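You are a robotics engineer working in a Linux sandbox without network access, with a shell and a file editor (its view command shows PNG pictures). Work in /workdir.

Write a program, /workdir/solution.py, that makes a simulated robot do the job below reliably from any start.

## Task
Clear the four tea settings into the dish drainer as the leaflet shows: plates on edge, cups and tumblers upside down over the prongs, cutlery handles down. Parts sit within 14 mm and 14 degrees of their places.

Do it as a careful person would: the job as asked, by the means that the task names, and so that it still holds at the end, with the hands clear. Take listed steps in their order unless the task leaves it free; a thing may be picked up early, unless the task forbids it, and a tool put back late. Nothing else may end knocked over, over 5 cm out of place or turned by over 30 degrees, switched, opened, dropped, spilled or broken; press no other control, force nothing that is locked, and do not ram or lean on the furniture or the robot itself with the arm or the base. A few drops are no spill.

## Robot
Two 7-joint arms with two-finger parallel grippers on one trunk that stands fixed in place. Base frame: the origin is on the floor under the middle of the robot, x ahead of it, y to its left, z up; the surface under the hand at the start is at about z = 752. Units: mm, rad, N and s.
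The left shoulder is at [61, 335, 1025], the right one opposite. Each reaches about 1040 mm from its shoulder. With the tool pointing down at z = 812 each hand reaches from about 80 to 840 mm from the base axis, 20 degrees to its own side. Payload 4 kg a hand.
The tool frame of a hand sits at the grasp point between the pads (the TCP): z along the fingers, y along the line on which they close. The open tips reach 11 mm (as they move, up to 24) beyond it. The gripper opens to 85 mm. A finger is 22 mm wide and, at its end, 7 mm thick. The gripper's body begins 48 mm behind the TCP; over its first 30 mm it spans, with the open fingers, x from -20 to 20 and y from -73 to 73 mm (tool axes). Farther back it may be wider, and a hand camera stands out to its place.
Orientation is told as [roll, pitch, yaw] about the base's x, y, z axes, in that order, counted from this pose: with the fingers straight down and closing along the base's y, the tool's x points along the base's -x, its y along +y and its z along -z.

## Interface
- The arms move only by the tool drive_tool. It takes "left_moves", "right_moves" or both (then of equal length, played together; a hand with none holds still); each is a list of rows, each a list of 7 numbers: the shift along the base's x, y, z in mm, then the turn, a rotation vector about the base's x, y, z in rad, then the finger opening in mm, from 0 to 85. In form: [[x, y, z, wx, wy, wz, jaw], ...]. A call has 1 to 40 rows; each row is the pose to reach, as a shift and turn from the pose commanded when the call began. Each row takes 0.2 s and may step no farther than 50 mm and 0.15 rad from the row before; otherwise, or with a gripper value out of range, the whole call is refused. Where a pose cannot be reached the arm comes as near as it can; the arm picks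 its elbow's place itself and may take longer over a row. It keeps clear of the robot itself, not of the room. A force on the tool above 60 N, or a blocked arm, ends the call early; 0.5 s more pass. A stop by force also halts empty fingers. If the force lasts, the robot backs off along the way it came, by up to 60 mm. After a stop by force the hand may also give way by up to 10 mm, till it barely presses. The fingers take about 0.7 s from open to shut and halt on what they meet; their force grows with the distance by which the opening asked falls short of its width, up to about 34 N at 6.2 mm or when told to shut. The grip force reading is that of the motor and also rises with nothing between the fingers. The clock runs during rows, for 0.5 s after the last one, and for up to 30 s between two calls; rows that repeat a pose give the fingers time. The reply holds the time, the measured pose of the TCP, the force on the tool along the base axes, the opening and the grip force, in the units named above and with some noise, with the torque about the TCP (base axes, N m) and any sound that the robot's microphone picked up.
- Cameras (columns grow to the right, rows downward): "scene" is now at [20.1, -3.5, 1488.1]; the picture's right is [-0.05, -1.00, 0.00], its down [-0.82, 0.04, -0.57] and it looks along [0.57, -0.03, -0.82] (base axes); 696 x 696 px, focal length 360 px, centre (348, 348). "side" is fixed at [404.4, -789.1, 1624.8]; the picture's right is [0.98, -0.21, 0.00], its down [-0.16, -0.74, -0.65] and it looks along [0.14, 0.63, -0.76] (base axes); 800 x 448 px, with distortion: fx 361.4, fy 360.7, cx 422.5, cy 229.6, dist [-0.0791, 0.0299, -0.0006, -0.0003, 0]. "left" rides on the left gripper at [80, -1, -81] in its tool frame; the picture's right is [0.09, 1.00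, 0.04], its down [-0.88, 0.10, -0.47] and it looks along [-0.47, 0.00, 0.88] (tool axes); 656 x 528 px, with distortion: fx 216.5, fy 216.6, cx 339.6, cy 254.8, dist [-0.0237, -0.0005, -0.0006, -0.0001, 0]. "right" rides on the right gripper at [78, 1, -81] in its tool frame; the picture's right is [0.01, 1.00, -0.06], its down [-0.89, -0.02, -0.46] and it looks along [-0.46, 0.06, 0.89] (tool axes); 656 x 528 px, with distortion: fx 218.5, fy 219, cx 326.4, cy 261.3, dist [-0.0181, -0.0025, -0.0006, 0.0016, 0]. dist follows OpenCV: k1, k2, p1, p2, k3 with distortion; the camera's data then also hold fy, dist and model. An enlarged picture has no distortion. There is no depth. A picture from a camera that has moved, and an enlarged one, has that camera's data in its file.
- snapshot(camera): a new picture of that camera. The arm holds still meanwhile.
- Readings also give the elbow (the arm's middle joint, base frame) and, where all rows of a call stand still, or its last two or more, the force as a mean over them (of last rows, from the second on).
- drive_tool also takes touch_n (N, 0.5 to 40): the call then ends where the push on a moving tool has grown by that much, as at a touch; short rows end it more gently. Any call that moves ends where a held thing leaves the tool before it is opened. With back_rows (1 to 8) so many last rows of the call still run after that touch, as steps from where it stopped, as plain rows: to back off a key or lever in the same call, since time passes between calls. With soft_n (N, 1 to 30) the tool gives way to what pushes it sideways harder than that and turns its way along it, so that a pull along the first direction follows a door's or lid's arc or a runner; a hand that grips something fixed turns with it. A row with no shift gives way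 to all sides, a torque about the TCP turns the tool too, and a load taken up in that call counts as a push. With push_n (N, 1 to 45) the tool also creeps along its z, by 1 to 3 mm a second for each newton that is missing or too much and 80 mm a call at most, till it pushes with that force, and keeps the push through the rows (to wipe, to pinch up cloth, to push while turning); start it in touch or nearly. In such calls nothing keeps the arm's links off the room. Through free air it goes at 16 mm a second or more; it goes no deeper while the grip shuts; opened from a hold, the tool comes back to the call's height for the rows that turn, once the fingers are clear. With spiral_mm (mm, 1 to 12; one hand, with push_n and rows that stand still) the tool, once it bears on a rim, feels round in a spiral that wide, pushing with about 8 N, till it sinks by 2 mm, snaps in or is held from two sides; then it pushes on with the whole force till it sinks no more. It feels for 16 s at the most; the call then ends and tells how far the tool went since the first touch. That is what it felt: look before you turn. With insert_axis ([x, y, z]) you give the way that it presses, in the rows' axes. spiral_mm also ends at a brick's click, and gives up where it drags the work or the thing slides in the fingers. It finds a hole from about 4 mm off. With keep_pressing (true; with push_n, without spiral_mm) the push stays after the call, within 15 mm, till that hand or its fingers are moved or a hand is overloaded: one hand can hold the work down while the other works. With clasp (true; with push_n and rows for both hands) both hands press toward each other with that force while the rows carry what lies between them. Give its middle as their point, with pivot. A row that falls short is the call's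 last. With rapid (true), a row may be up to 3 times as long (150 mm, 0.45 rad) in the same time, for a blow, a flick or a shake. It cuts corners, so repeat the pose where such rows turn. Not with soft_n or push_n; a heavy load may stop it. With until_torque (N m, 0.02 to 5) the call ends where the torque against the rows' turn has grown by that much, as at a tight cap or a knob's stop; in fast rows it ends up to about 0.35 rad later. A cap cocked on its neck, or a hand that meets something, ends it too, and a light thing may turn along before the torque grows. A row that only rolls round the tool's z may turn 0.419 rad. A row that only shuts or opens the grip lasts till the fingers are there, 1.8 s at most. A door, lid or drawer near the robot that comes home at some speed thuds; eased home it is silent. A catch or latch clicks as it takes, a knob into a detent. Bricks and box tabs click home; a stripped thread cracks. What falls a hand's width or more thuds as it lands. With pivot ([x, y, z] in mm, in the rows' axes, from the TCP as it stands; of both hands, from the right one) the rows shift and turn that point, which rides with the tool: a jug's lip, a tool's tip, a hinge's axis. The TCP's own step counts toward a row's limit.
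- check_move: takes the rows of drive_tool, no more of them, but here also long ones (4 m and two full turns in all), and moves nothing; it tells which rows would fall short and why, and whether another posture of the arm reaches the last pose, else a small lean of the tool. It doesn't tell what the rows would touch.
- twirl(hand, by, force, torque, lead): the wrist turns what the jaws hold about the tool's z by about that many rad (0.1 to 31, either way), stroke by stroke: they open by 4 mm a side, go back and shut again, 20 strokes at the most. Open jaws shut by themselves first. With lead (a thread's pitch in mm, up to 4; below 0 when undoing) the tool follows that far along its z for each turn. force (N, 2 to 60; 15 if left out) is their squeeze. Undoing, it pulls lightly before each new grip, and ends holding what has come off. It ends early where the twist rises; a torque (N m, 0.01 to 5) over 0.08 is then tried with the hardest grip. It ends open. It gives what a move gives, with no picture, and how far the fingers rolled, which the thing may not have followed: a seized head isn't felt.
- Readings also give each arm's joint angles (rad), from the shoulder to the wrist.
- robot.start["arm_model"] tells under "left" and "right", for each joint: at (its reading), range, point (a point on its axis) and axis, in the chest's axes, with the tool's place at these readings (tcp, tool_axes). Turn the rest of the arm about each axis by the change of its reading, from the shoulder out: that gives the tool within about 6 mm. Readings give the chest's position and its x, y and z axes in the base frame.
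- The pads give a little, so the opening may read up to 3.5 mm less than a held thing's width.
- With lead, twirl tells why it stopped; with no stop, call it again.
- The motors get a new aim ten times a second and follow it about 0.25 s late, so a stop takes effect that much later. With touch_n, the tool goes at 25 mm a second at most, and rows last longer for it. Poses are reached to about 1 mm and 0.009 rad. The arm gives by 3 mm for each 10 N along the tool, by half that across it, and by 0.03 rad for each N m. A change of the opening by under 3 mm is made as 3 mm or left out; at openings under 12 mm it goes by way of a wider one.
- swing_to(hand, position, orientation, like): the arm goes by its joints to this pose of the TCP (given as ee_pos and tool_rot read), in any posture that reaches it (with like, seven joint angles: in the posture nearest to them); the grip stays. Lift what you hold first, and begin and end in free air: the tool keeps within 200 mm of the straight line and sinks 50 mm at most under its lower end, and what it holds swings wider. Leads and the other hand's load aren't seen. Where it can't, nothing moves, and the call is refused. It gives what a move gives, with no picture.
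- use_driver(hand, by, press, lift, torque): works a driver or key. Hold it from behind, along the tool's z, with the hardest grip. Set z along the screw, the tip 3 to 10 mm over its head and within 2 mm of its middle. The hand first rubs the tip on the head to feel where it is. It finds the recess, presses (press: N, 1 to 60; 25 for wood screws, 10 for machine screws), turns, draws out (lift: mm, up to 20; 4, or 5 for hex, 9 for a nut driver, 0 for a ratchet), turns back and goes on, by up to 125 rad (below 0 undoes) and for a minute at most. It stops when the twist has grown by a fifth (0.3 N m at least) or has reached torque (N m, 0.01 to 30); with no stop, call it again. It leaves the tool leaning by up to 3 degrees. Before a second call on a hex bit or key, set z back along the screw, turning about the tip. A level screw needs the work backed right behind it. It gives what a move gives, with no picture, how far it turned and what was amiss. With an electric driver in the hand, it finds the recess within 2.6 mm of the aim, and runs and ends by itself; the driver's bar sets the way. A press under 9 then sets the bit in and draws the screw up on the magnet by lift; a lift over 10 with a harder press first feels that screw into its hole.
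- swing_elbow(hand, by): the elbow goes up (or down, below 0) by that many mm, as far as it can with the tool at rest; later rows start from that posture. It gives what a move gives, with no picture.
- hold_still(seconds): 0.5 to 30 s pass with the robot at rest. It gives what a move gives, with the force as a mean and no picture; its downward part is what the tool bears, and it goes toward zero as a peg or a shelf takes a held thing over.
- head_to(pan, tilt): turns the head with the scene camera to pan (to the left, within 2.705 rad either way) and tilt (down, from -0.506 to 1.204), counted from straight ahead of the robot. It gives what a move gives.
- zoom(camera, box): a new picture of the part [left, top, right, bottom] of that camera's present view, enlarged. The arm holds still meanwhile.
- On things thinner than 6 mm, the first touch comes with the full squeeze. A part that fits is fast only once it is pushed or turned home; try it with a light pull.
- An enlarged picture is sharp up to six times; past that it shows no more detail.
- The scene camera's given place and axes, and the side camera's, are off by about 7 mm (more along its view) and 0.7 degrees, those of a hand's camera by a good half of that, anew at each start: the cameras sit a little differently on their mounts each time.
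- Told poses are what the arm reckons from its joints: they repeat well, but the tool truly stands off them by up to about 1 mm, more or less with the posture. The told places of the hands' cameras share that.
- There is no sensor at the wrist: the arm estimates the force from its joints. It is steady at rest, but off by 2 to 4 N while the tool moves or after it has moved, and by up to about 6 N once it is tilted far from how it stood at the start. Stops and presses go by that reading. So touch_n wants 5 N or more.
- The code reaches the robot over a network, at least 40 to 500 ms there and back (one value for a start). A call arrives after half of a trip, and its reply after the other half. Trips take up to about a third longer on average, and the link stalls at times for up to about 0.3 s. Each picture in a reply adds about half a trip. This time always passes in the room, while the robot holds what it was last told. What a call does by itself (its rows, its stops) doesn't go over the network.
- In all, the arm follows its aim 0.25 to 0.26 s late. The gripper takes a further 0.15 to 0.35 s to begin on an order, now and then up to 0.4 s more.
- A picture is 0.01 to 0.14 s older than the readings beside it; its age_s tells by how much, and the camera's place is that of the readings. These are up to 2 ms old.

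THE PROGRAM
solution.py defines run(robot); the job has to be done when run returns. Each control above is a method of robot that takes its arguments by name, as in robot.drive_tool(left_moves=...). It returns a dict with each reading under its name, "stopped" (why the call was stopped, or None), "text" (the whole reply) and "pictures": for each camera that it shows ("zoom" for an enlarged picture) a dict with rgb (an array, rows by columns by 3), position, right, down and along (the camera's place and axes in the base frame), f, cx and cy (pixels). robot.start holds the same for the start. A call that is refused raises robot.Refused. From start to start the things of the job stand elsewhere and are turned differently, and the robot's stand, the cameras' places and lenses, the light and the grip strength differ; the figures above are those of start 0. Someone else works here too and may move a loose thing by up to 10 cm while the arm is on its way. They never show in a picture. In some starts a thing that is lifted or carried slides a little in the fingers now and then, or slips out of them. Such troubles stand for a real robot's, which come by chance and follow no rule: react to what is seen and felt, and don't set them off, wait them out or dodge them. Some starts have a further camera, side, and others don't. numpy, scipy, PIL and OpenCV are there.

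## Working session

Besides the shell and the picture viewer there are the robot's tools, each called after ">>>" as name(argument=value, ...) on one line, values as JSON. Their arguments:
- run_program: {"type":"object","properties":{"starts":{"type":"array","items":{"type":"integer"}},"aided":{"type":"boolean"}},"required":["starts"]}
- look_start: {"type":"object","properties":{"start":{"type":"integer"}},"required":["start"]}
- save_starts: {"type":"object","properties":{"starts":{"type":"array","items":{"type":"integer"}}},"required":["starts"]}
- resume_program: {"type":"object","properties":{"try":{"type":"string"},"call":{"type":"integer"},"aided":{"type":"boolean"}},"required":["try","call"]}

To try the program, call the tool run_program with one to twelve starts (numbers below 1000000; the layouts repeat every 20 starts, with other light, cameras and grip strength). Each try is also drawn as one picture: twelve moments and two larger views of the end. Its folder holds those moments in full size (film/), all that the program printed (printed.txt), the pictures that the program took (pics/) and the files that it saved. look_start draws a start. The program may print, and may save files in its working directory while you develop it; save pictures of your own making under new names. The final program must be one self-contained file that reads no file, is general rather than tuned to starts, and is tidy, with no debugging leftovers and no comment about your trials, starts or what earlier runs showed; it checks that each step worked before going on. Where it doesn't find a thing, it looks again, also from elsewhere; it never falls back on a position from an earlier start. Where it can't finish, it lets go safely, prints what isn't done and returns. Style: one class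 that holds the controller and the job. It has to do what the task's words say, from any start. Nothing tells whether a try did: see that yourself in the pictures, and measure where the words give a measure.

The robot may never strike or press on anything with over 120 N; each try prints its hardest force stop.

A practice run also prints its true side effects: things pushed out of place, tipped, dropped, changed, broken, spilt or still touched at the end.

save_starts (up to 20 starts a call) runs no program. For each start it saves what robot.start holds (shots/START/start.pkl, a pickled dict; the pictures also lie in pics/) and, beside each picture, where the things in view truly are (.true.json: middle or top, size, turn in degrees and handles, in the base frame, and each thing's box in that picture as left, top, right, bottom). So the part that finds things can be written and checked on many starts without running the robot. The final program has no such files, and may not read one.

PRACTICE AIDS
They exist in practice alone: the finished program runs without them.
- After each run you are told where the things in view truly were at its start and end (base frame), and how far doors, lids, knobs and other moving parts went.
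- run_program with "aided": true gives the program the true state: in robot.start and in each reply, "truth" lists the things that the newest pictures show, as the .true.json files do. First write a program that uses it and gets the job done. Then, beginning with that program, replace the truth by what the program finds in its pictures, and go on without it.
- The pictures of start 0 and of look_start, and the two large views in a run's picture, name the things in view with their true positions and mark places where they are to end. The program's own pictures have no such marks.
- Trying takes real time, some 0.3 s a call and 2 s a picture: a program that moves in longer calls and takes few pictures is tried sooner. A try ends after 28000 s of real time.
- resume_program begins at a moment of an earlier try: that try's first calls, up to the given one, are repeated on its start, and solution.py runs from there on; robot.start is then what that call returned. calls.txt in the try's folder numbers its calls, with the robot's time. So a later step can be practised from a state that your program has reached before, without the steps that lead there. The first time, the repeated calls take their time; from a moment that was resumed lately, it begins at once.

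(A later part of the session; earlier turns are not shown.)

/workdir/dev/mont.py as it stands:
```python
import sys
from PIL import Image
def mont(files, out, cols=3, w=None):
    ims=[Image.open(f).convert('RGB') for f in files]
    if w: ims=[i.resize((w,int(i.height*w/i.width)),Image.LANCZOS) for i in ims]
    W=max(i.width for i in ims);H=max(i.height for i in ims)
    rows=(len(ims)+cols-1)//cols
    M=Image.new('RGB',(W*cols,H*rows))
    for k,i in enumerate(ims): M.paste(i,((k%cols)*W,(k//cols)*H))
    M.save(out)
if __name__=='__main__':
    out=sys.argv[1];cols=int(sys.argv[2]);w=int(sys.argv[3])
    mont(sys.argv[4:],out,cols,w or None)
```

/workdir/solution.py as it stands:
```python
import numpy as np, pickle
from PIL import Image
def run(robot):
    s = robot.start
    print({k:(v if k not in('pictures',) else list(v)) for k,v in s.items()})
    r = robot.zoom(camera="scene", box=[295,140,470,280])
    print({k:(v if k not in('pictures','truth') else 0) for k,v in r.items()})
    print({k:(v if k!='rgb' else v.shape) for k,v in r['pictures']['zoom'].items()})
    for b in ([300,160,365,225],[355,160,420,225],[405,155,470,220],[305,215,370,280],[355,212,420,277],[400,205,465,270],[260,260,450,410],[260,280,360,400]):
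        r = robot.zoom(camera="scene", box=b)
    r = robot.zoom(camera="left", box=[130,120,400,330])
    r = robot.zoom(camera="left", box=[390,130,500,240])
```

View /workdir/dev/m.png

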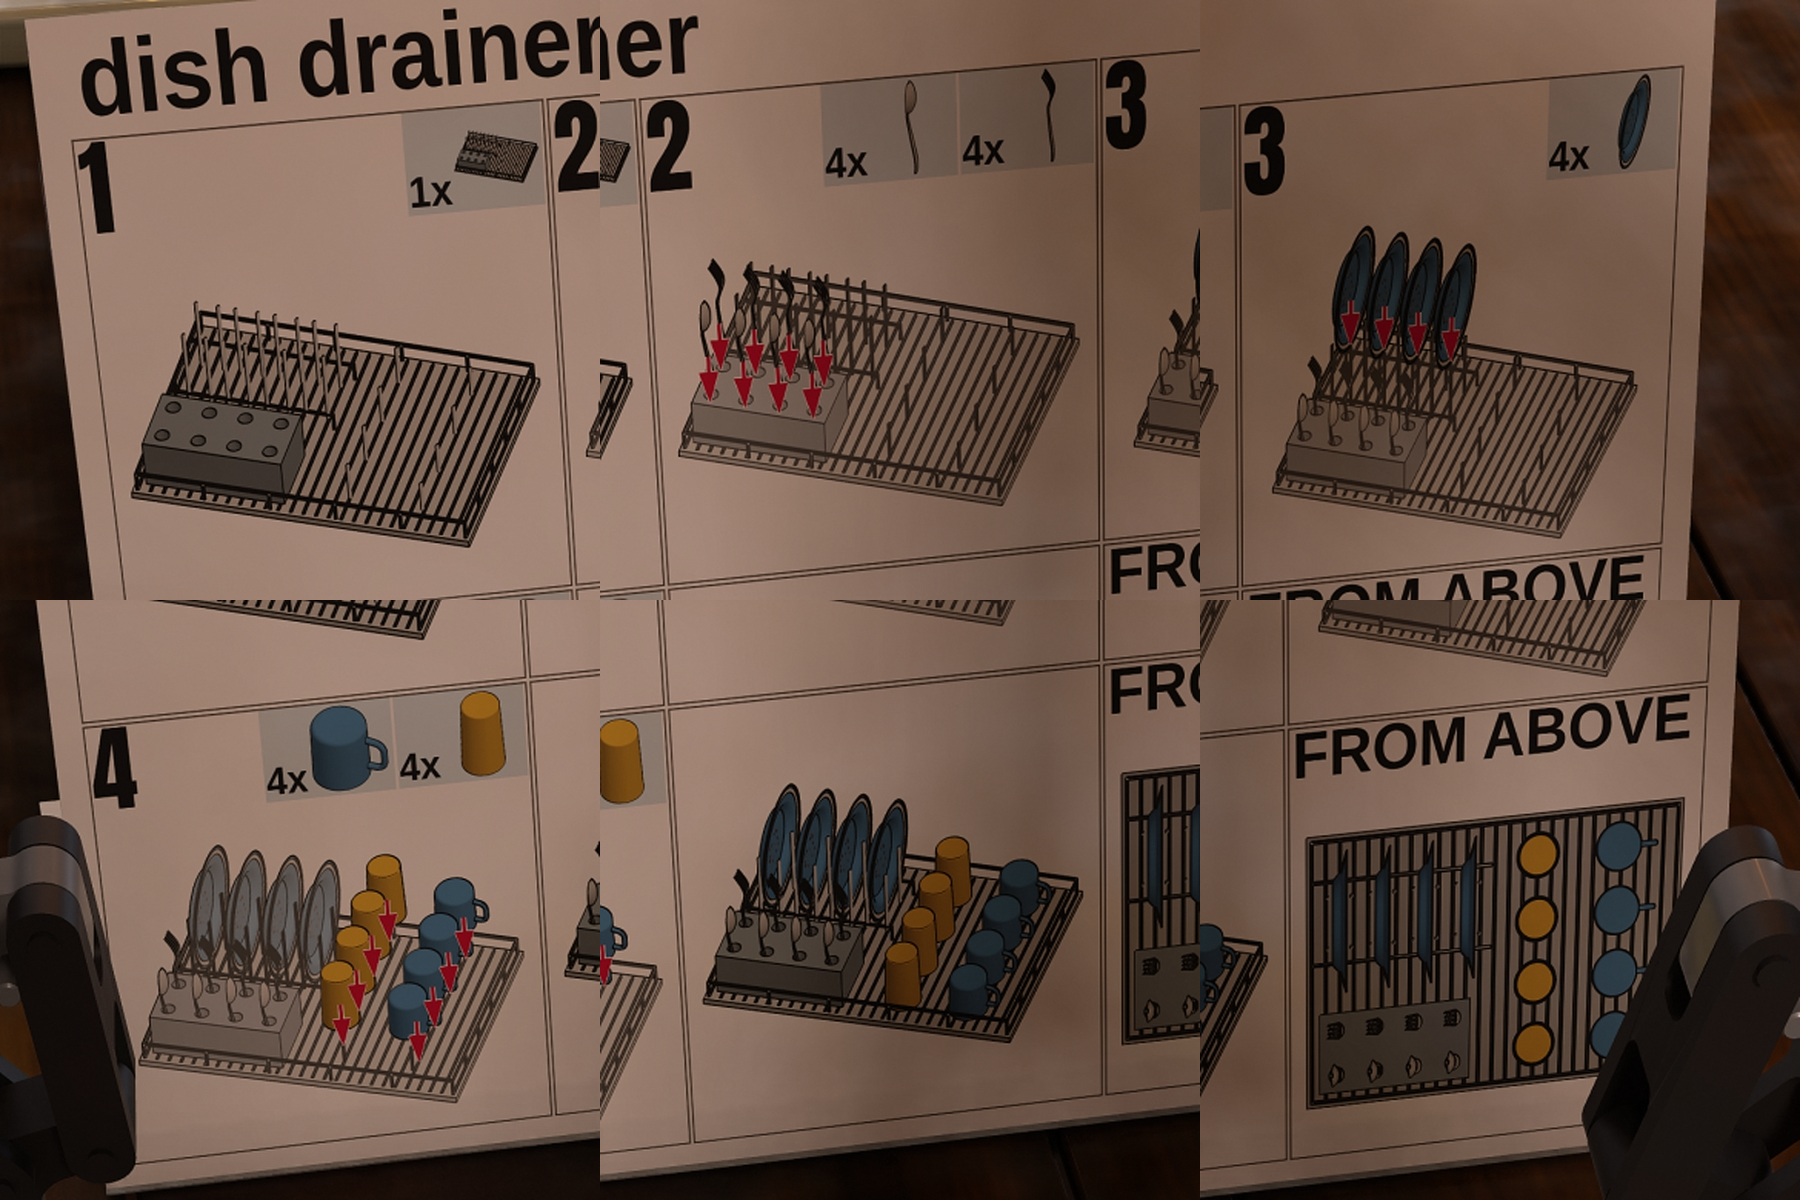

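View /workdir/runs/002_start0/pics/008_zoom.png

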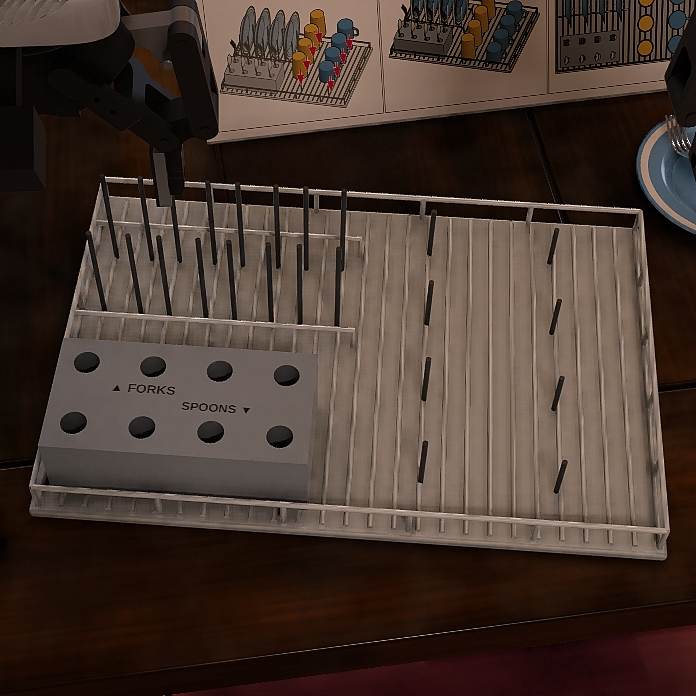

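View /workdir/runs/002_start0/pics/010_zoom.png

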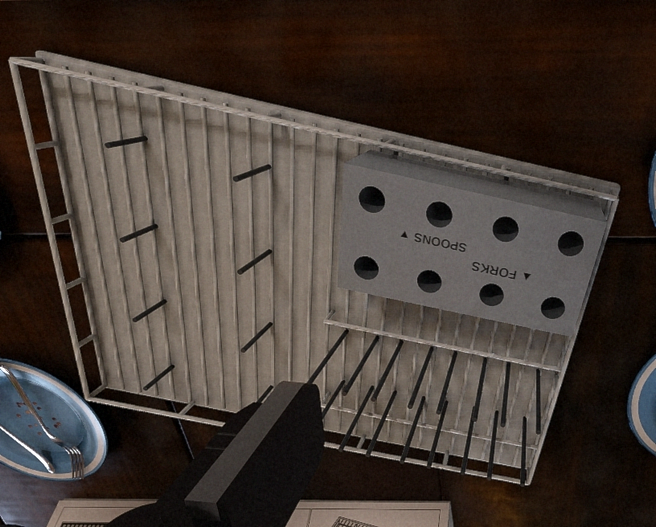

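View /workdir/runs/002_start0/pics/011_zoom.png

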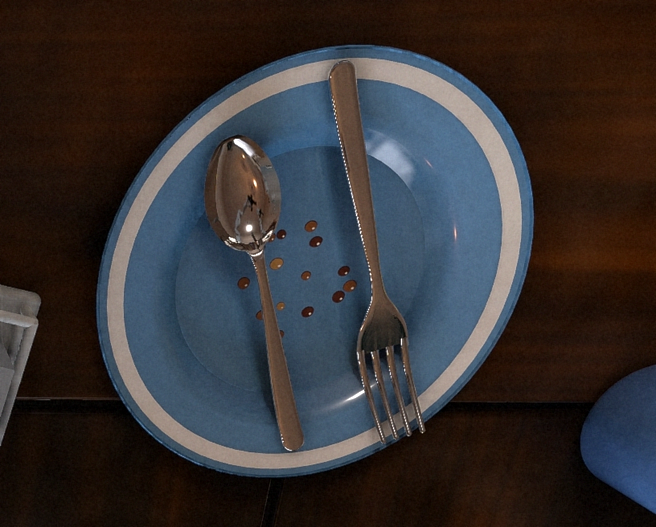

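```bash
cd /workdir && python3 dev/mont.py dev/m.png 3 660 shots/[1-9]/pics/000_scene.png; python3 - <<'EOF'
import json,glob,pickle
for s in range(10):
    T={}
    for f in glob.glob(f'shots/{s}/pics/*.true.json'):
        for t in json.load(open(f))['things']:
            T[(t['name'],tuple(t['centre']))]=t
    print('---',s, len(T))
    for k in sorted(T):
        t=T[k]
        if 'fork' in t['name'] or 'spoon' in t['name']:
            if s>1: continue
        print(t['name'][-8:],[int(x) for x in t['centre']],[int(x) for x in t['size']],int(t['yaw']),t['tilt'],[int(x) for x in t['foot_top_z']])
EOF
```

```text
--- 0 16
ke plate [429, 254, 762] [145, 145, 18] -62 0 [752, 771]
ke plate [500, -371, 762] [145, 145, 18] 3 0 [752, 771]
ke plate [616, 276, 762] [145, 145, 18] -94 0 [752, 771]
blue cup [444, -531, 778] [69, 49, 52] -103 0 [752, 804]
blue cup [591, 414, 778] [69, 49, 52] 96 0 [752, 804]
blue cup [680, 407, 778] [69, 49, 52] -129 0 [752, 804]
ake fork [420, 272, 773] [130, 17, 14] 28 9 [761, 785]
ake fork [480, -372, 773] [130, 17, 14] 93 9 [762, 785]
ake fork [618, 295, 773] [130, 17, 14] -4 9 [761, 785]
ee spoon [437, 241, 771] [115, 24, 12] -152 2 [763, 779]
ee spoon [520, -370, 771] [115, 24, 12] 93 2 [764, 779]
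ee spoon [616, 253, 772] [115, 24, 12] 176 5 [763, 780]
 drainer [557, -53, 799] [408, 278, 93] -97 0 [752, 845]
 tumbler [388, 454, 790] [46, 45, 74] -93 0 [752, 827]
 tumbler [572, -490, 790] [46, 45, 74] 59 0 [752, 827]
 tumbler [666, -493, 790] [46, 45, 74] 95 0 [752, 827]
--- 1 16
ke plate [345, -305, 753] [147, 147, 19] 74 0 [744, 762]
ke plate [387, 323, 753] [147, 147, 19] -60 0 [744, 762]
ke plate [585, 320, 753] [147, 147, 19] -124 0 [744, 762]
blue cup [350, -448, 770] [70, 49, 53] -108 0 [744, 796]
blue cup [439, 519, 770] [70, 49, 53] -10 0 [744, 796]
blue cup [442, -492, 770] [70, 49, 53] -25 0 [744, 796]
ake fork [339, -324, 765] [132, 17, 15] 164 9 [753, 776]
ake fork [377, 340, 765] [132, 17, 15] 30 9 [753, 776]
ake fork [597, 336, 765] [132, 17, 15] -34 9 [753, 776]
ee spoon [350, -282, 763] [117, 24, 12] -16 6 [754, 772]
ee spoon [392, 316, 762] [117, 24, 12] -147 2 [754, 770]
ee spoon [574, 300, 763] [117, 24, 12] 146 5 [754, 772]
 drainer [506, 2, 791] [414, 282, 94] -97 0 [744, 838]
 tumbler [381, 468, 781] [47, 46, 75] 120 0 [744, 819]
 tumbler [534, 515, 781] [47, 46, 75] -91 0 [744, 819]
 tumbler [619, 505, 781] [47, 46, 75] 85 0 [744, 819]
--- 2 16
ke plate [427, -364, 755] [152, 152, 19] 168 0 [745, 765]
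ke plate [501, 285, 755] [152, 152, 19] -66 0 [745, 765]
ke plate [683, 267, 755] [152, 152, 19] -104 0 [745, 765]
blue cup [445, 430, 773] [72, 51, 55] 111 0 [745, 800]
blue cup [521, 411, 773] [72, 51, 55] -109 0 [745, 800]
blue cup [678, 434, 773] [72, 51, 55] 53 0 [745, 800]
 drainer [547, -59, 794] [428, 292, 97] -99 0 [745, 843]
 tumbler [515, -509, 784] [49, 47, 78] -85 0 [745, 823]
 tumbler [701, -514, 784] [49, 47, 78] 125 0 [745, 823]
 tumbler [768, 428, 784] [49, 47, 78] 87 0 [745, 823]
--- 3 16
ke plate [504, -328, 761] [144, 144, 18] -84 0 [752, 770]
ke plate [582, 302, 761] [144, 144, 18] -68 0 [752, 770]
ke plate [775, 285, 761] [144, 144, 18] -132 0 [752, 770]
blue cup [443, -519, 777] [68, 49, 52] -169 0 [752, 803]
blue cup [610, 443, 777] [68, 49, 52] 42 0 [752, 803]
blue cup [654, -498, 777] [68, 49, 52] 123 0 [752, 803]
 drainer [602, -10, 798] [406, 277, 92] -94 0 [752, 844]
 tumbler [519, 476, 789] [46, 45, 74] -132 0 [752, 826]
 tumbler [747, 426, 789] [46, 45, 74] 82 0 [752, 826]
 tumbler [828, 460, 789] [46, 45, 74] 36 0 [752, 826]
--- 4 16
ke plate [435, -330, 759] [152, 152, 19] -91 0 [750, 769]
ke plate [490, 320, 759] [152, 152, 19] -75 0 [750, 769]
ke plate [683, 334, 759] [152, 152, 19] -117 0 [750, 769]
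blue cup [435, 525, 777] [72, 51, 55] 108 0 [750, 805]
blue cup [568, -455, 777] [72, 51, 55] 89 0 [750, 805]
blue cup [631, 464, 777] [72, 51, 55] 44 0 [750, 805]
 drainer [546, 9, 799] [430, 293, 98] -81 0 [750, 847]
 tumbler [389, -443, 789] [49, 48, 78] -142 0 [750, 828]
 tumbler [535, 488, 789] [49, 48, 78] 92 0 [750, 828]
 tumbler [724, 474, 789] [49, 48, 78] 53 0 [750, 828]
--- 5 16
ke plate [402, 347, 770] [146, 146, 19] -77 0 [761, 779]
ke plate [417, -273, 770] [146, 146, 19] -110 0 [761, 779]
ke plate [603, 343, 770] [146, 146, 19] -115 0 [761, 779]
blue cup [370, -458, 787] [70, 49, 53] -108 0 [761, 813]
blue cup [570, 513, 787] [70, 49, 53] -49 0 [761, 813]
blue cup [668, 529, 787] [70, 49, 53] -33 0 [761, 813]
 drainer [543, 35, 808] [413, 281, 94] -91 0 [761, 855]
 tumbler [344, 469, 798] [47, 46, 75] 68 0 [761, 836]
 tumbler [476, 489, 798] [47, 46, 75] 105 0 [761, 836]
 tumbler [482, -474, 798] [47, 46, 75] -97 0 [761, 836]
--- 6 16
ke plate [357, 262, 751] [146, 146, 19] -84 0 [742, 761]
ke plate [413, -386, 751] [146, 146, 19] -88 0 [742, 761]
ke plate [561, 267, 751] [146, 146, 19] -94 0 [742, 761]
blue cup [496, -574, 768] [69, 49, 52] 71 0 [742, 794]
blue cup [502, 397, 768] [69, 49, 52] 83 0 [742, 794]
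blue cup [569, -564, 768] [69, 49, 52] 93 0 [742, 794]
 drainer [515, -94, 789] [411, 280, 93] -91 0 [742, 835]
 tumbler [290, 385, 779] [47, 46, 75] -103 0 [742, 817]
 tumbler [424, 360, 779] [47, 46, 75] 123 0 [742, 817]
 tumbler [572, 388, 779] [47, 46, 75] 120 0 [742, 817]
--- 7 16
ke plate [556, 253, 765] [147, 147, 19] -75 0 [755, 774]
ke plate [566, -389, 765] [147, 147, 19] -93 0 [755, 774]
ke plate [766, 248, 765] [147, 147, 19] -91 0 [755, 774]
blue cup [542, -540, 782] [70, 49, 53] -95 0 [755, 808]
blue cup [622, 387, 782] [70, 49, 53] 38 0 [755, 808]
blue cup [779, -531, 782] [70, 49, 53] -83 0 [755, 808]
 drainer [657, -59, 802] [413, 282, 94] -92 0 [755, 849]
 tumbler [623, -538, 793] [47, 46, 75] -104 0 [755, 830]
 tumbler [716, 389, 793] [47, 46, 75] 123 0 [755, 830]
 tumbler [804, 386, 793] [47, 46, 75] 89 0 [755, 830]
--- 8 16
ke plate [466, 386, 752] [148, 148, 19] -176 0 [743, 762]
ke plate [487, -242, 752] [148, 148, 19] 89 0 [743, 762]
ke plate [662, 396, 752] [148, 148, 19] -118 0 [743, 762]
blue cup [500, -376, 769] [71, 50, 53] -90 0 [743, 796]
blue cup [580, -348, 769] [71, 50, 53] -166 0 [743, 796]
blue cup [751, 614, 769] [71, 50, 53] 9 0 [743, 796]
 drainer [590, 90, 790] [419, 285, 95] -86 0 [743, 838]
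 tumbler [463, 522, 781] [48, 46, 76] -100 0 [743, 819]
 tumbler [607, 544, 781] [48, 46, 76] 81 0 [743, 819]
 tumbler [657, -370, 781] [48, 46, 76] 118 0 [743, 819]
--- 9 16
ke plate [366, 255, 763] [150, 150, 19] 24 0 [753, 773]
ke plate [401, -404, 763] [150, 150, 19] -84 0 [753, 773]
ke plate [545, 250, 763] [150, 150, 19] -102 0 [753, 773]
blue cup [507, -507, 780] [72, 51, 54] 60 0 [753, 807]
blue cup [515, 450, 780] [72, 51, 54] 89 0 [753, 807]
blue cup [671, -520, 780] [72, 51, 54] 156 0 [753, 807]
 drainer [479, -72, 802] [424, 289, 96] -90 0 [753, 850]
 tumbler [416, -539, 792] [48, 47, 77] -92 0 [753, 831]
 tumbler [420, 408, 792] [48, 47, 77] 114 0 [753, 831]
 tumbler [602, 440, 792] [48, 47, 77] 85 0 [753, 831]
```

View /workdir/dev/m.png

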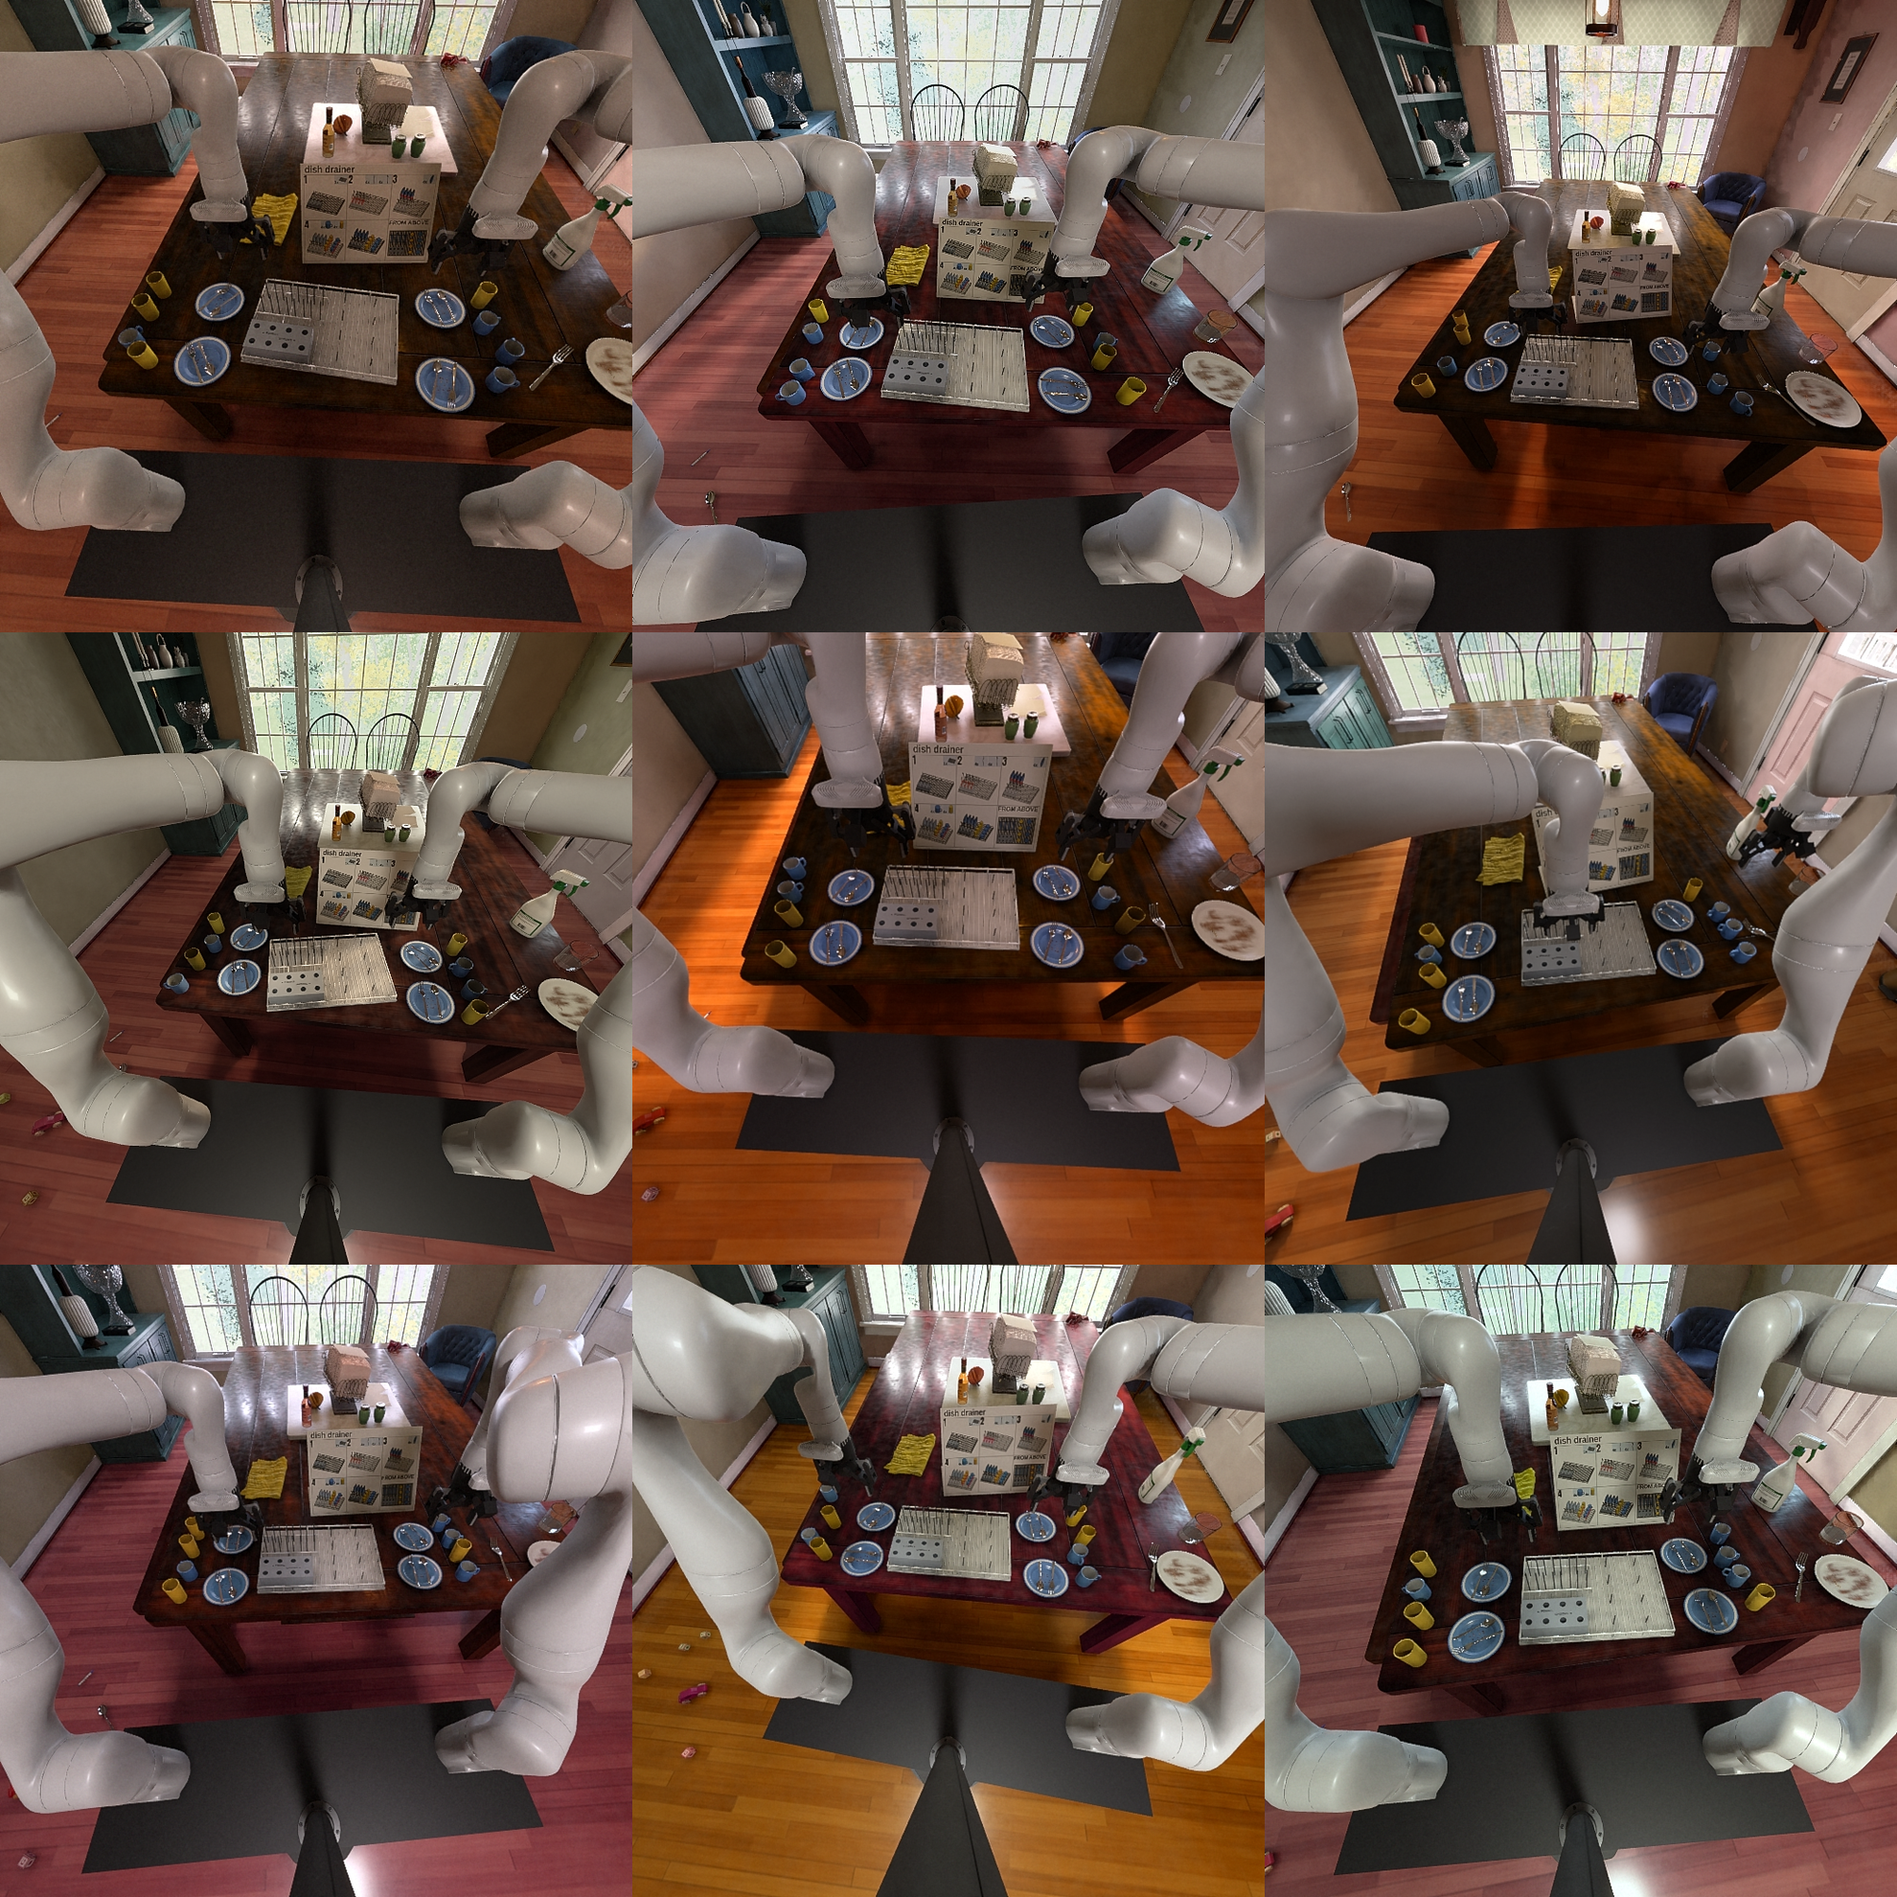

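```bash
cd /workdir && cat > dev/base.py <<'EOF'
import numpy as np, pickle, time
from scipy.spatial.transform import Rotation as Rot
R0=np.diag([-1.,1,-1])
def unit(v):
    v=np.asarray(v,float); return v/np.linalg.norm(v)
def frame(z,x):
    z=unit(z); x=np.asarray(x,float); x=unit(x-z*(x@z)); return np.column_stack([x,np.cross(z,x),z])
class B:
    def __init__(s,robot):
        s.r=robot; s.st={}; s.upd(robot.start)
        s.cmd={h:s.pose(h) for h in('left','right')}
        s.jaw={h:min(85,s.st[h+'_opening']) for h in('left','right')}
    def upd(s,r):
        s.st.update(r); return r
    def pose(s,h):
        return np.array(s.st[h+'_ee_pos']), Rot.from_euler('xyz',s.st[h+'_tool_rot']).as_matrix()@R0
    def go(s,h,p=None,R=None,jaw=None,step=45,turn=.14,hold=0,**kw):
        p0,Ra=s.cmd[h]
        p=p0 if p is None else np.array(p,float); R=Ra if R is None else R
        if jaw is not None: s.jaw[h]=jaw
        w=Rot.from_matrix(R@Ra.T).as_rotvec(); d=p-p0
        n=int(max(1,np.ceil(np.linalg.norm(d)/step),np.ceil(np.linalg.norm(w)/turn)))
        rows=[[*map(float,d*k/n),*map(float,w*k/n),float(s.jaw[h])] for k in range(1,n+1)]
        rows+=[rows[-1]]*hold
        r=s.upd(s.r.drive_tool(**{h+'_moves':rows},**kw))
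        pm,Rm=s.pose(h)
        s.cmd[h]=(p,R)
        if r['stopped'] or np.linalg.norm(pm-p)>6:
            print('STOP',h,r['stopped'],pm,p); s.cmd[h]=(pm,Rm)
        return r
    def swing(s,h,p,R,like=None):
        kw={} if like is None else dict(like=[float(x) for x in like])
        r=s.upd(s.r.swing_to(hand=h,position=[float(x) for x in p],orientation=[float(x) for x in Rot.from_matrix(R@R0).as_euler('xyz')],**kw))
        s.cmd[h]=(np.array(p,float),R)
        if r['stopped']: print('STOP swing',r['stopped']); s.cmd[h]=s.pose(h)
        return r
EOF
cat > dev/e1.py <<'EOF'
def run(robot):
    b=B(robot)
    t=time.time()
    r=b.go('right',[450,-450,1050],R0)
    print(r['text'],r.keys(),list(r.get('pictures',{})),time.time()-t)
    # leaflet with the left camera
    R=frame([0.45,0,-1],[-1,0,0])
    r=b.go('left',[690,-100,930],R)
    print(r['text'],time.time()-t)
    r=robot.snapshot(camera='left'); print(r.keys(),r['text'],time.time()-t)
    r=b.go('left',[560,60,900],R0)
    robot.snapshot(camera='left')
    r=robot.check_move(left_moves=[[0,0,0,0,1.5,0,85],[600,0,0,0,1.5,0,85]])
    print(r)
    r=b.swing('left',[450,60,1100],frame([0,-1,0],[0,0,1]))
    print(r['text'])
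    r=b.swing('right',[450,-160,1100],frame([0,1,0],[-1,0,0]))
    print(r['text'],time.time()-t)
    robot.snapshot(camera='scene');robot.snapshot(camera='side');robot.snapshot(camera='left');robot.snapshot(camera='right')
EOF
cat dev/base.py dev/e1.py > solution.py
```

```text
(no output)
```

>>> run_program(starts=[0])

```text
start 0: the program ran to its end; ended at 30 s after 12 calls; force stops 0; side effects: none; picture: runs/003_start0/film.png
truly, at the start (base frame, mm): dish drainer middle [557.0, -53.0, 799.0], turned -97.0 degrees; blue cake plate middle [429.0, 254.0, 762.0], turned -62.0 degrees; cake fork middle [420.0, 272.0, 773.0], turned 28.0 degrees; coffee spoon middle [437.0, 241.0, 771.0], turned -152.0 degrees; blue cup middle [680.0, 407.0, 778.0], turned -129.0 degrees; yellow tumbler middle [666.0, -493.0, 790.0], turned 95.0 degrees; blue cake plate middle [616.0, 276.0, 762.0], turned -94.0 degrees; cake fork middle [618.0, 295.0, 773.0], turned -4.0 degrees; coffee spoon middle [616.0, 253.0, 772.0], turned 176.0 degrees; blue cup middle [591.0, 414.0, 778.0], turned 96.0 degrees; yellow tumbler middle [572.0, -490.0, 790.0], turned 59.0 degrees; blue cake plate middle [500.0, -371.0, 762.0], turned 3.0 degrees; cake fork middle [480.0, -372.0, 773.0], turned 93.0 degrees; coffee spoon middle [520.0, -370.0, 771.0], turned 93.0 degrees; blue cup middle [444.0, -531.0, 778.0], turned -103.0 degrees; yellow tumbler middle [388.0, 454.0, 790.0], turned -93.0 degrees
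truly, at the end (base frame, mm): dish drainer middle [557.0, -53.0, 799.0], turned -97.0 degrees; blue cake plate middle [429.0, 254.0, 762.0], turned -62.0 degrees; cake fork middle [420.0, 272.0, 773.0], turned 28.0 degrees; coffee spoon middle [437.0, 241.0, 771.0], turned -152.0 degrees; blue cup middle [680.0, 407.0, 778.0], turned -129.0 degrees; yellow tumbler middle [666.0, -493.0, 790.0], turned 95.0 degrees; blue cake plate middle [616.0, 276.0, 762.0], turned -94.0 degrees; cake fork middle [618.0, 295.0, 773.0], turned -4.0 degrees; coffee spoon middle [616.0, 253.0, 772.0], turned 176.0 degrees; blue cup middle [591.0, 414.0, 778.0], turned 96.0 degrees; yellow tumbler middle [572.0, -490.0, 790.0], turned 59.0 degrees; blue cake plate middle [500.0, -371.0, 762.0], turned 3.0 degrees; cake fork middle [480.0, -372.0, 773.0], turned 93.0 degrees; coffee spoon middle [520.0, -370.0, 771.0], turned 93.0 degrees; blue cup middle [444.0, -531.0, 778.0], turned -103.0 degrees; yellow tumbler middle [388.0, 454.0, 790.0], turned -93.0 degrees
07]
right_opening: 85.3
right_gripper_force: 0.1
right_joint angles: [1.927, -0.747, 1.468, 1.592, 0.744, 1.625, 2.695]
right_elbow: [168.0, -589.9, 1338.0]
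left joints allow a turn about the tool's z of: [0.873, -5.76]
chest position: [0.0, 0.1, 1024.9]
chest axes: [[1.0, 0.0, 0.0], [0.0, 1.0, 0.0], [0.0, 0.0, 1.0]]
head pan, tilt: [-0.045, 0.969] 3.101644277572632
dict_keys(['stopped', 'text', 'taken', 'pictures']) taken 4.181114196777344
{'stopped': None, 'text': 'left hand would fall short: row 1, 2 (row 1: joint 6 at its end (1 is at the shoulder); short by 1.0 mm and 0.977 rad; no clear posture reaches the last pose from here)', 'left hand would fall short': 'row 1, 2 (row 1: joint 6 at its end (1 is at the shoulder); short by 1.0 mm and 0.977 rad; no clear posture reaches the last pose from here)', 'pictures': {}}
clock: 13.4
left_ee_pos: [449.9, 60.0, 1100.5]
left_tool_rot: [1.749, 1.571, -2.967]
left_force: [1.1, -1.5, 5.4]
left_moment: [0.97, -0.04, -0.22]
left_opening: 85.3
left_gripper_force: 0.2
left_joint angles: [-0.841, 1.068, -1.265, 1.998, -0.963, 0.724, 2.295]
left_elbow: [297.1, 608.9, 1232.9]
right_ee_pos: [449.9, -450.0, 1050.0]
right_tool_rot: [0.0, -0.002, -0.002]
right_force: [0.3, -0.1, 0.5]
right_moment: [0.06, 0.04, 0.08]
right_opening: 85.3
right_gripper_force: 0.1
right_joint angles: [1.927, -0.747, 1.466, 1.592, 0.744, 1.625, 2.695]
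right_elbow: [168.0, -589.9, 1338.0]
chest position: [0.0, 0.1, 1024.9]
chest axes: [[1.0, 0.0, 0.0], [0.0, 1.0, 0.0], [0.0, 0.0, 1.0]]
head pan, tilt: [-0.045, 0.969]
clock: 28.3
left_ee_pos: [450.0, 60.1, 1100.6]
left_tool_rot: [1.595, 1.571, -3.122]
left_force: [2.0, -1.0, 4.8]
left_moment: [0.88, -0.12, -0.18]
left_opening: 85.3
left_gripper_force: 0.1
left_joint angles: [-0.841, 1.066, -1.264, 1.998, -0.963, 0.726, 2.293]
left_elbow: [296.0, 608.8, 1232.9]
right_ee_pos: [449.8, -159.9, 1100.4]
right_tool_rot: [1.575, 0.0, -0.002]
right_force: [0.5, -3.5, 0.2]
right_moment: [-0.06, 0.05, 0.14]
right_opening: 85.3
right_gripper_force: 0.1
right_joint angles: [-0.585, 0.661, -0.342, 1.948, -1.203, 1.569, -2.166]
right_elbow: [271.0, -476.1, 1358.0]
chest position: [0.0, 0.1, 1024.9]
chest axes: [[1.0, 0.0, 0.0], [0.0, 1.0, 0.0], [0.0, 0.0, 1.0]]
head pan, tilt: [-0.045, 0.969] 19.3157217502594
```

```bash
cd /workdir; head -c 1500 runs/003_start0/printed.txt; cat runs/003_start0/calls.txt; ls runs/003_start0/pics
```

```text
clock: 1.9
left_ee_pos: [449.4, 99.5, 1053.9]
left_tool_rot: [0.0, -0.002, 0.0]
left_force: [0.2, 0.3, 0.1]
left_moment: [-0.08, 0.0, -0.12]
left_opening: 85.3
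left_gripper_force: 0.1
left_joint angles: [0.253, 0.38, -0.419, 1.395, 0.155, 1.398, 2.47]
left_elbow: [209.9, 297.0, 1416.0]
right_ee_pos: [449.8, -450.5, 1050.5]
right_tool_rot: [0.005, 0.0, 0.0]
right_force: [0.8, 0.7, 0.6]
right_moment: [-0.04, 0.3, -0.02]
right_opening: 85.3
right_gripper_force: 0.1
right_joint angles: [1.925, -0.75, 1.468, 1.587, 0.742, 1.628, 2.698]
right_elbow: [168.2, -591.0, 1336.9]
right joints allow a turn about the tool's z of: [6.283, -0.698]
chest position: [0.0, 0.1, 1024.9]
chest axes: [[1.0, 0.0, 0.0], [0.0, 1.0, 0.0], [0.0, 0.0, 1.0]]
head pan, tilt: [-0.045, 0.969] dict_keys(['stopped', 'text', 'clock', 'left_ee_pos', 'left_tool_rot', 'left_force', 'left_moment', 'left_opening', 'left_gripper_force', 'left_joint angles', 'left_elbow', 'right_ee_pos', 'right_tool_rot', 'right_force', 'right_moment', 'right_opening', 'right_gripper_force', 'right_joint angles', 'right_elbow', "right joints allow a turn about the tool's z of", 'chest position', 'chest axes', 'head pan, tilt', 'pictures']) [] 1.254716396331787
clock: 5.0
left_ee_pos: [690.4, -99.0, 931.5]
left_tool_rot: [-0.002, -0.421, 0.005]
left_force: [1.4, -1.2, 1.2]
left_moment: [-0.06, -0.34, -0.07]
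left_opening: 85.3
left_gripper_force: 0.1
left_joint angles: [0.628, 1.0, -0.246, 0.717, 0.531, 1.155, 2.258]
left_elbow: [349.1, 1 1.9 s drive_tool
2 5.0 s drive_tool
3 5.3 s snapshot
4 7.4 s drive_tool
5 7.7 s snapshot
6 8.1 s check_move
7 13.4 s swing_to
8 28.3 s swing_to
9 28.6 s snapshot
10 29.0 s snapshot
11 29.4 s snapshot
12 29.8 s snapshot
000_left.json
000_left.png
000_right.json
000_right.png
000_scene.json
000_scene.png
000_side.json
000_side.png
003_left.json
003_left.png
006_left.json
006_left.png
012_scene.json
012_scene.png
013_side.json
013_side.png
014_left.json
014_left.png
015_right.json
015_right.png
```

View /workdir/runs/003_start0/film.png

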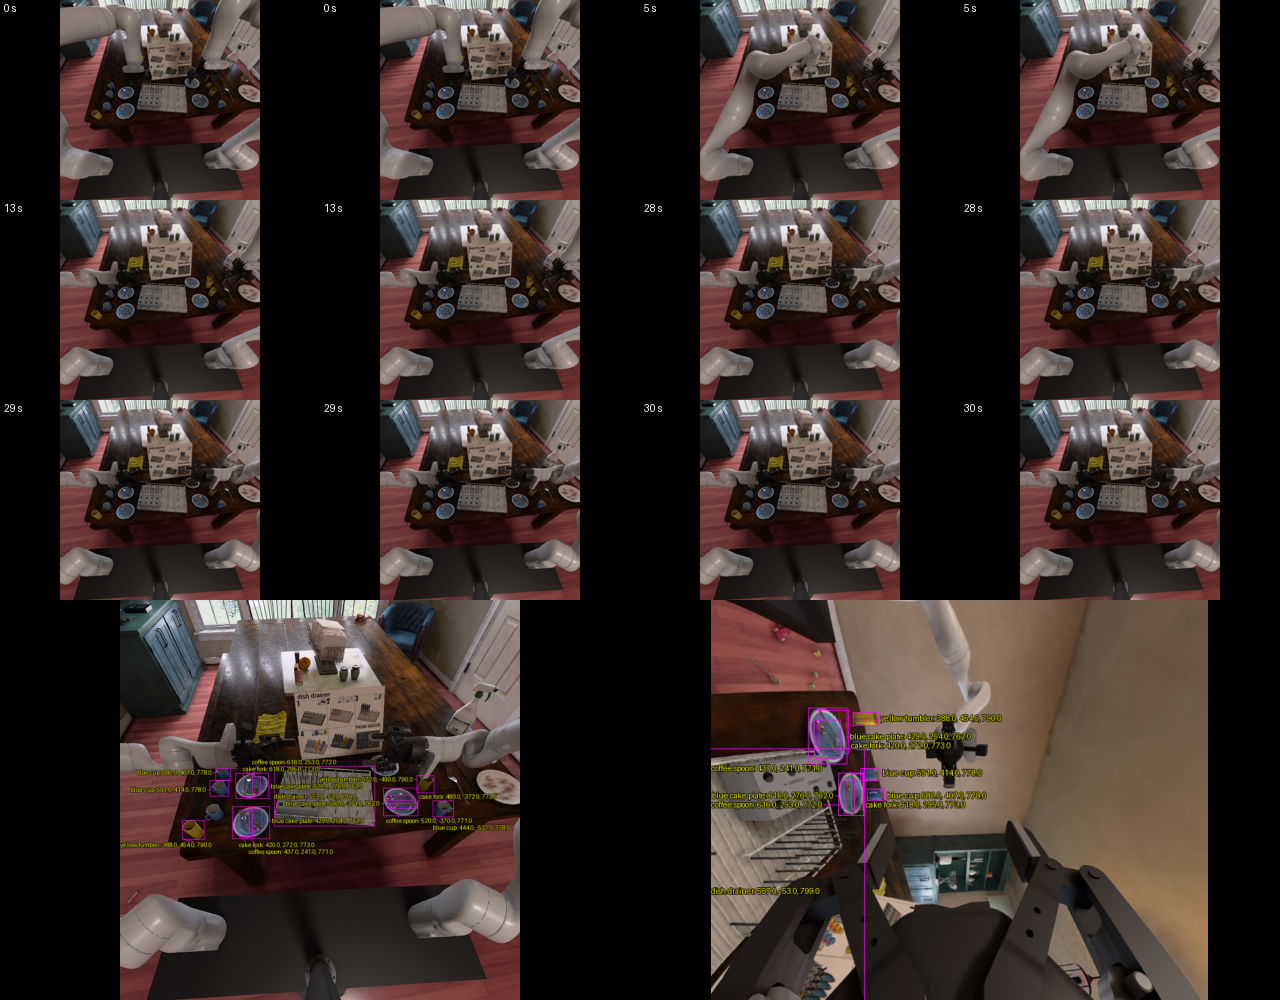

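```bash
cd /workdir && python3 dev/mont.py dev/m.png 2 0 runs/003_start0/pics/{003_left,006_left,012_scene,013_side}.png
```

```text
(no output)
```

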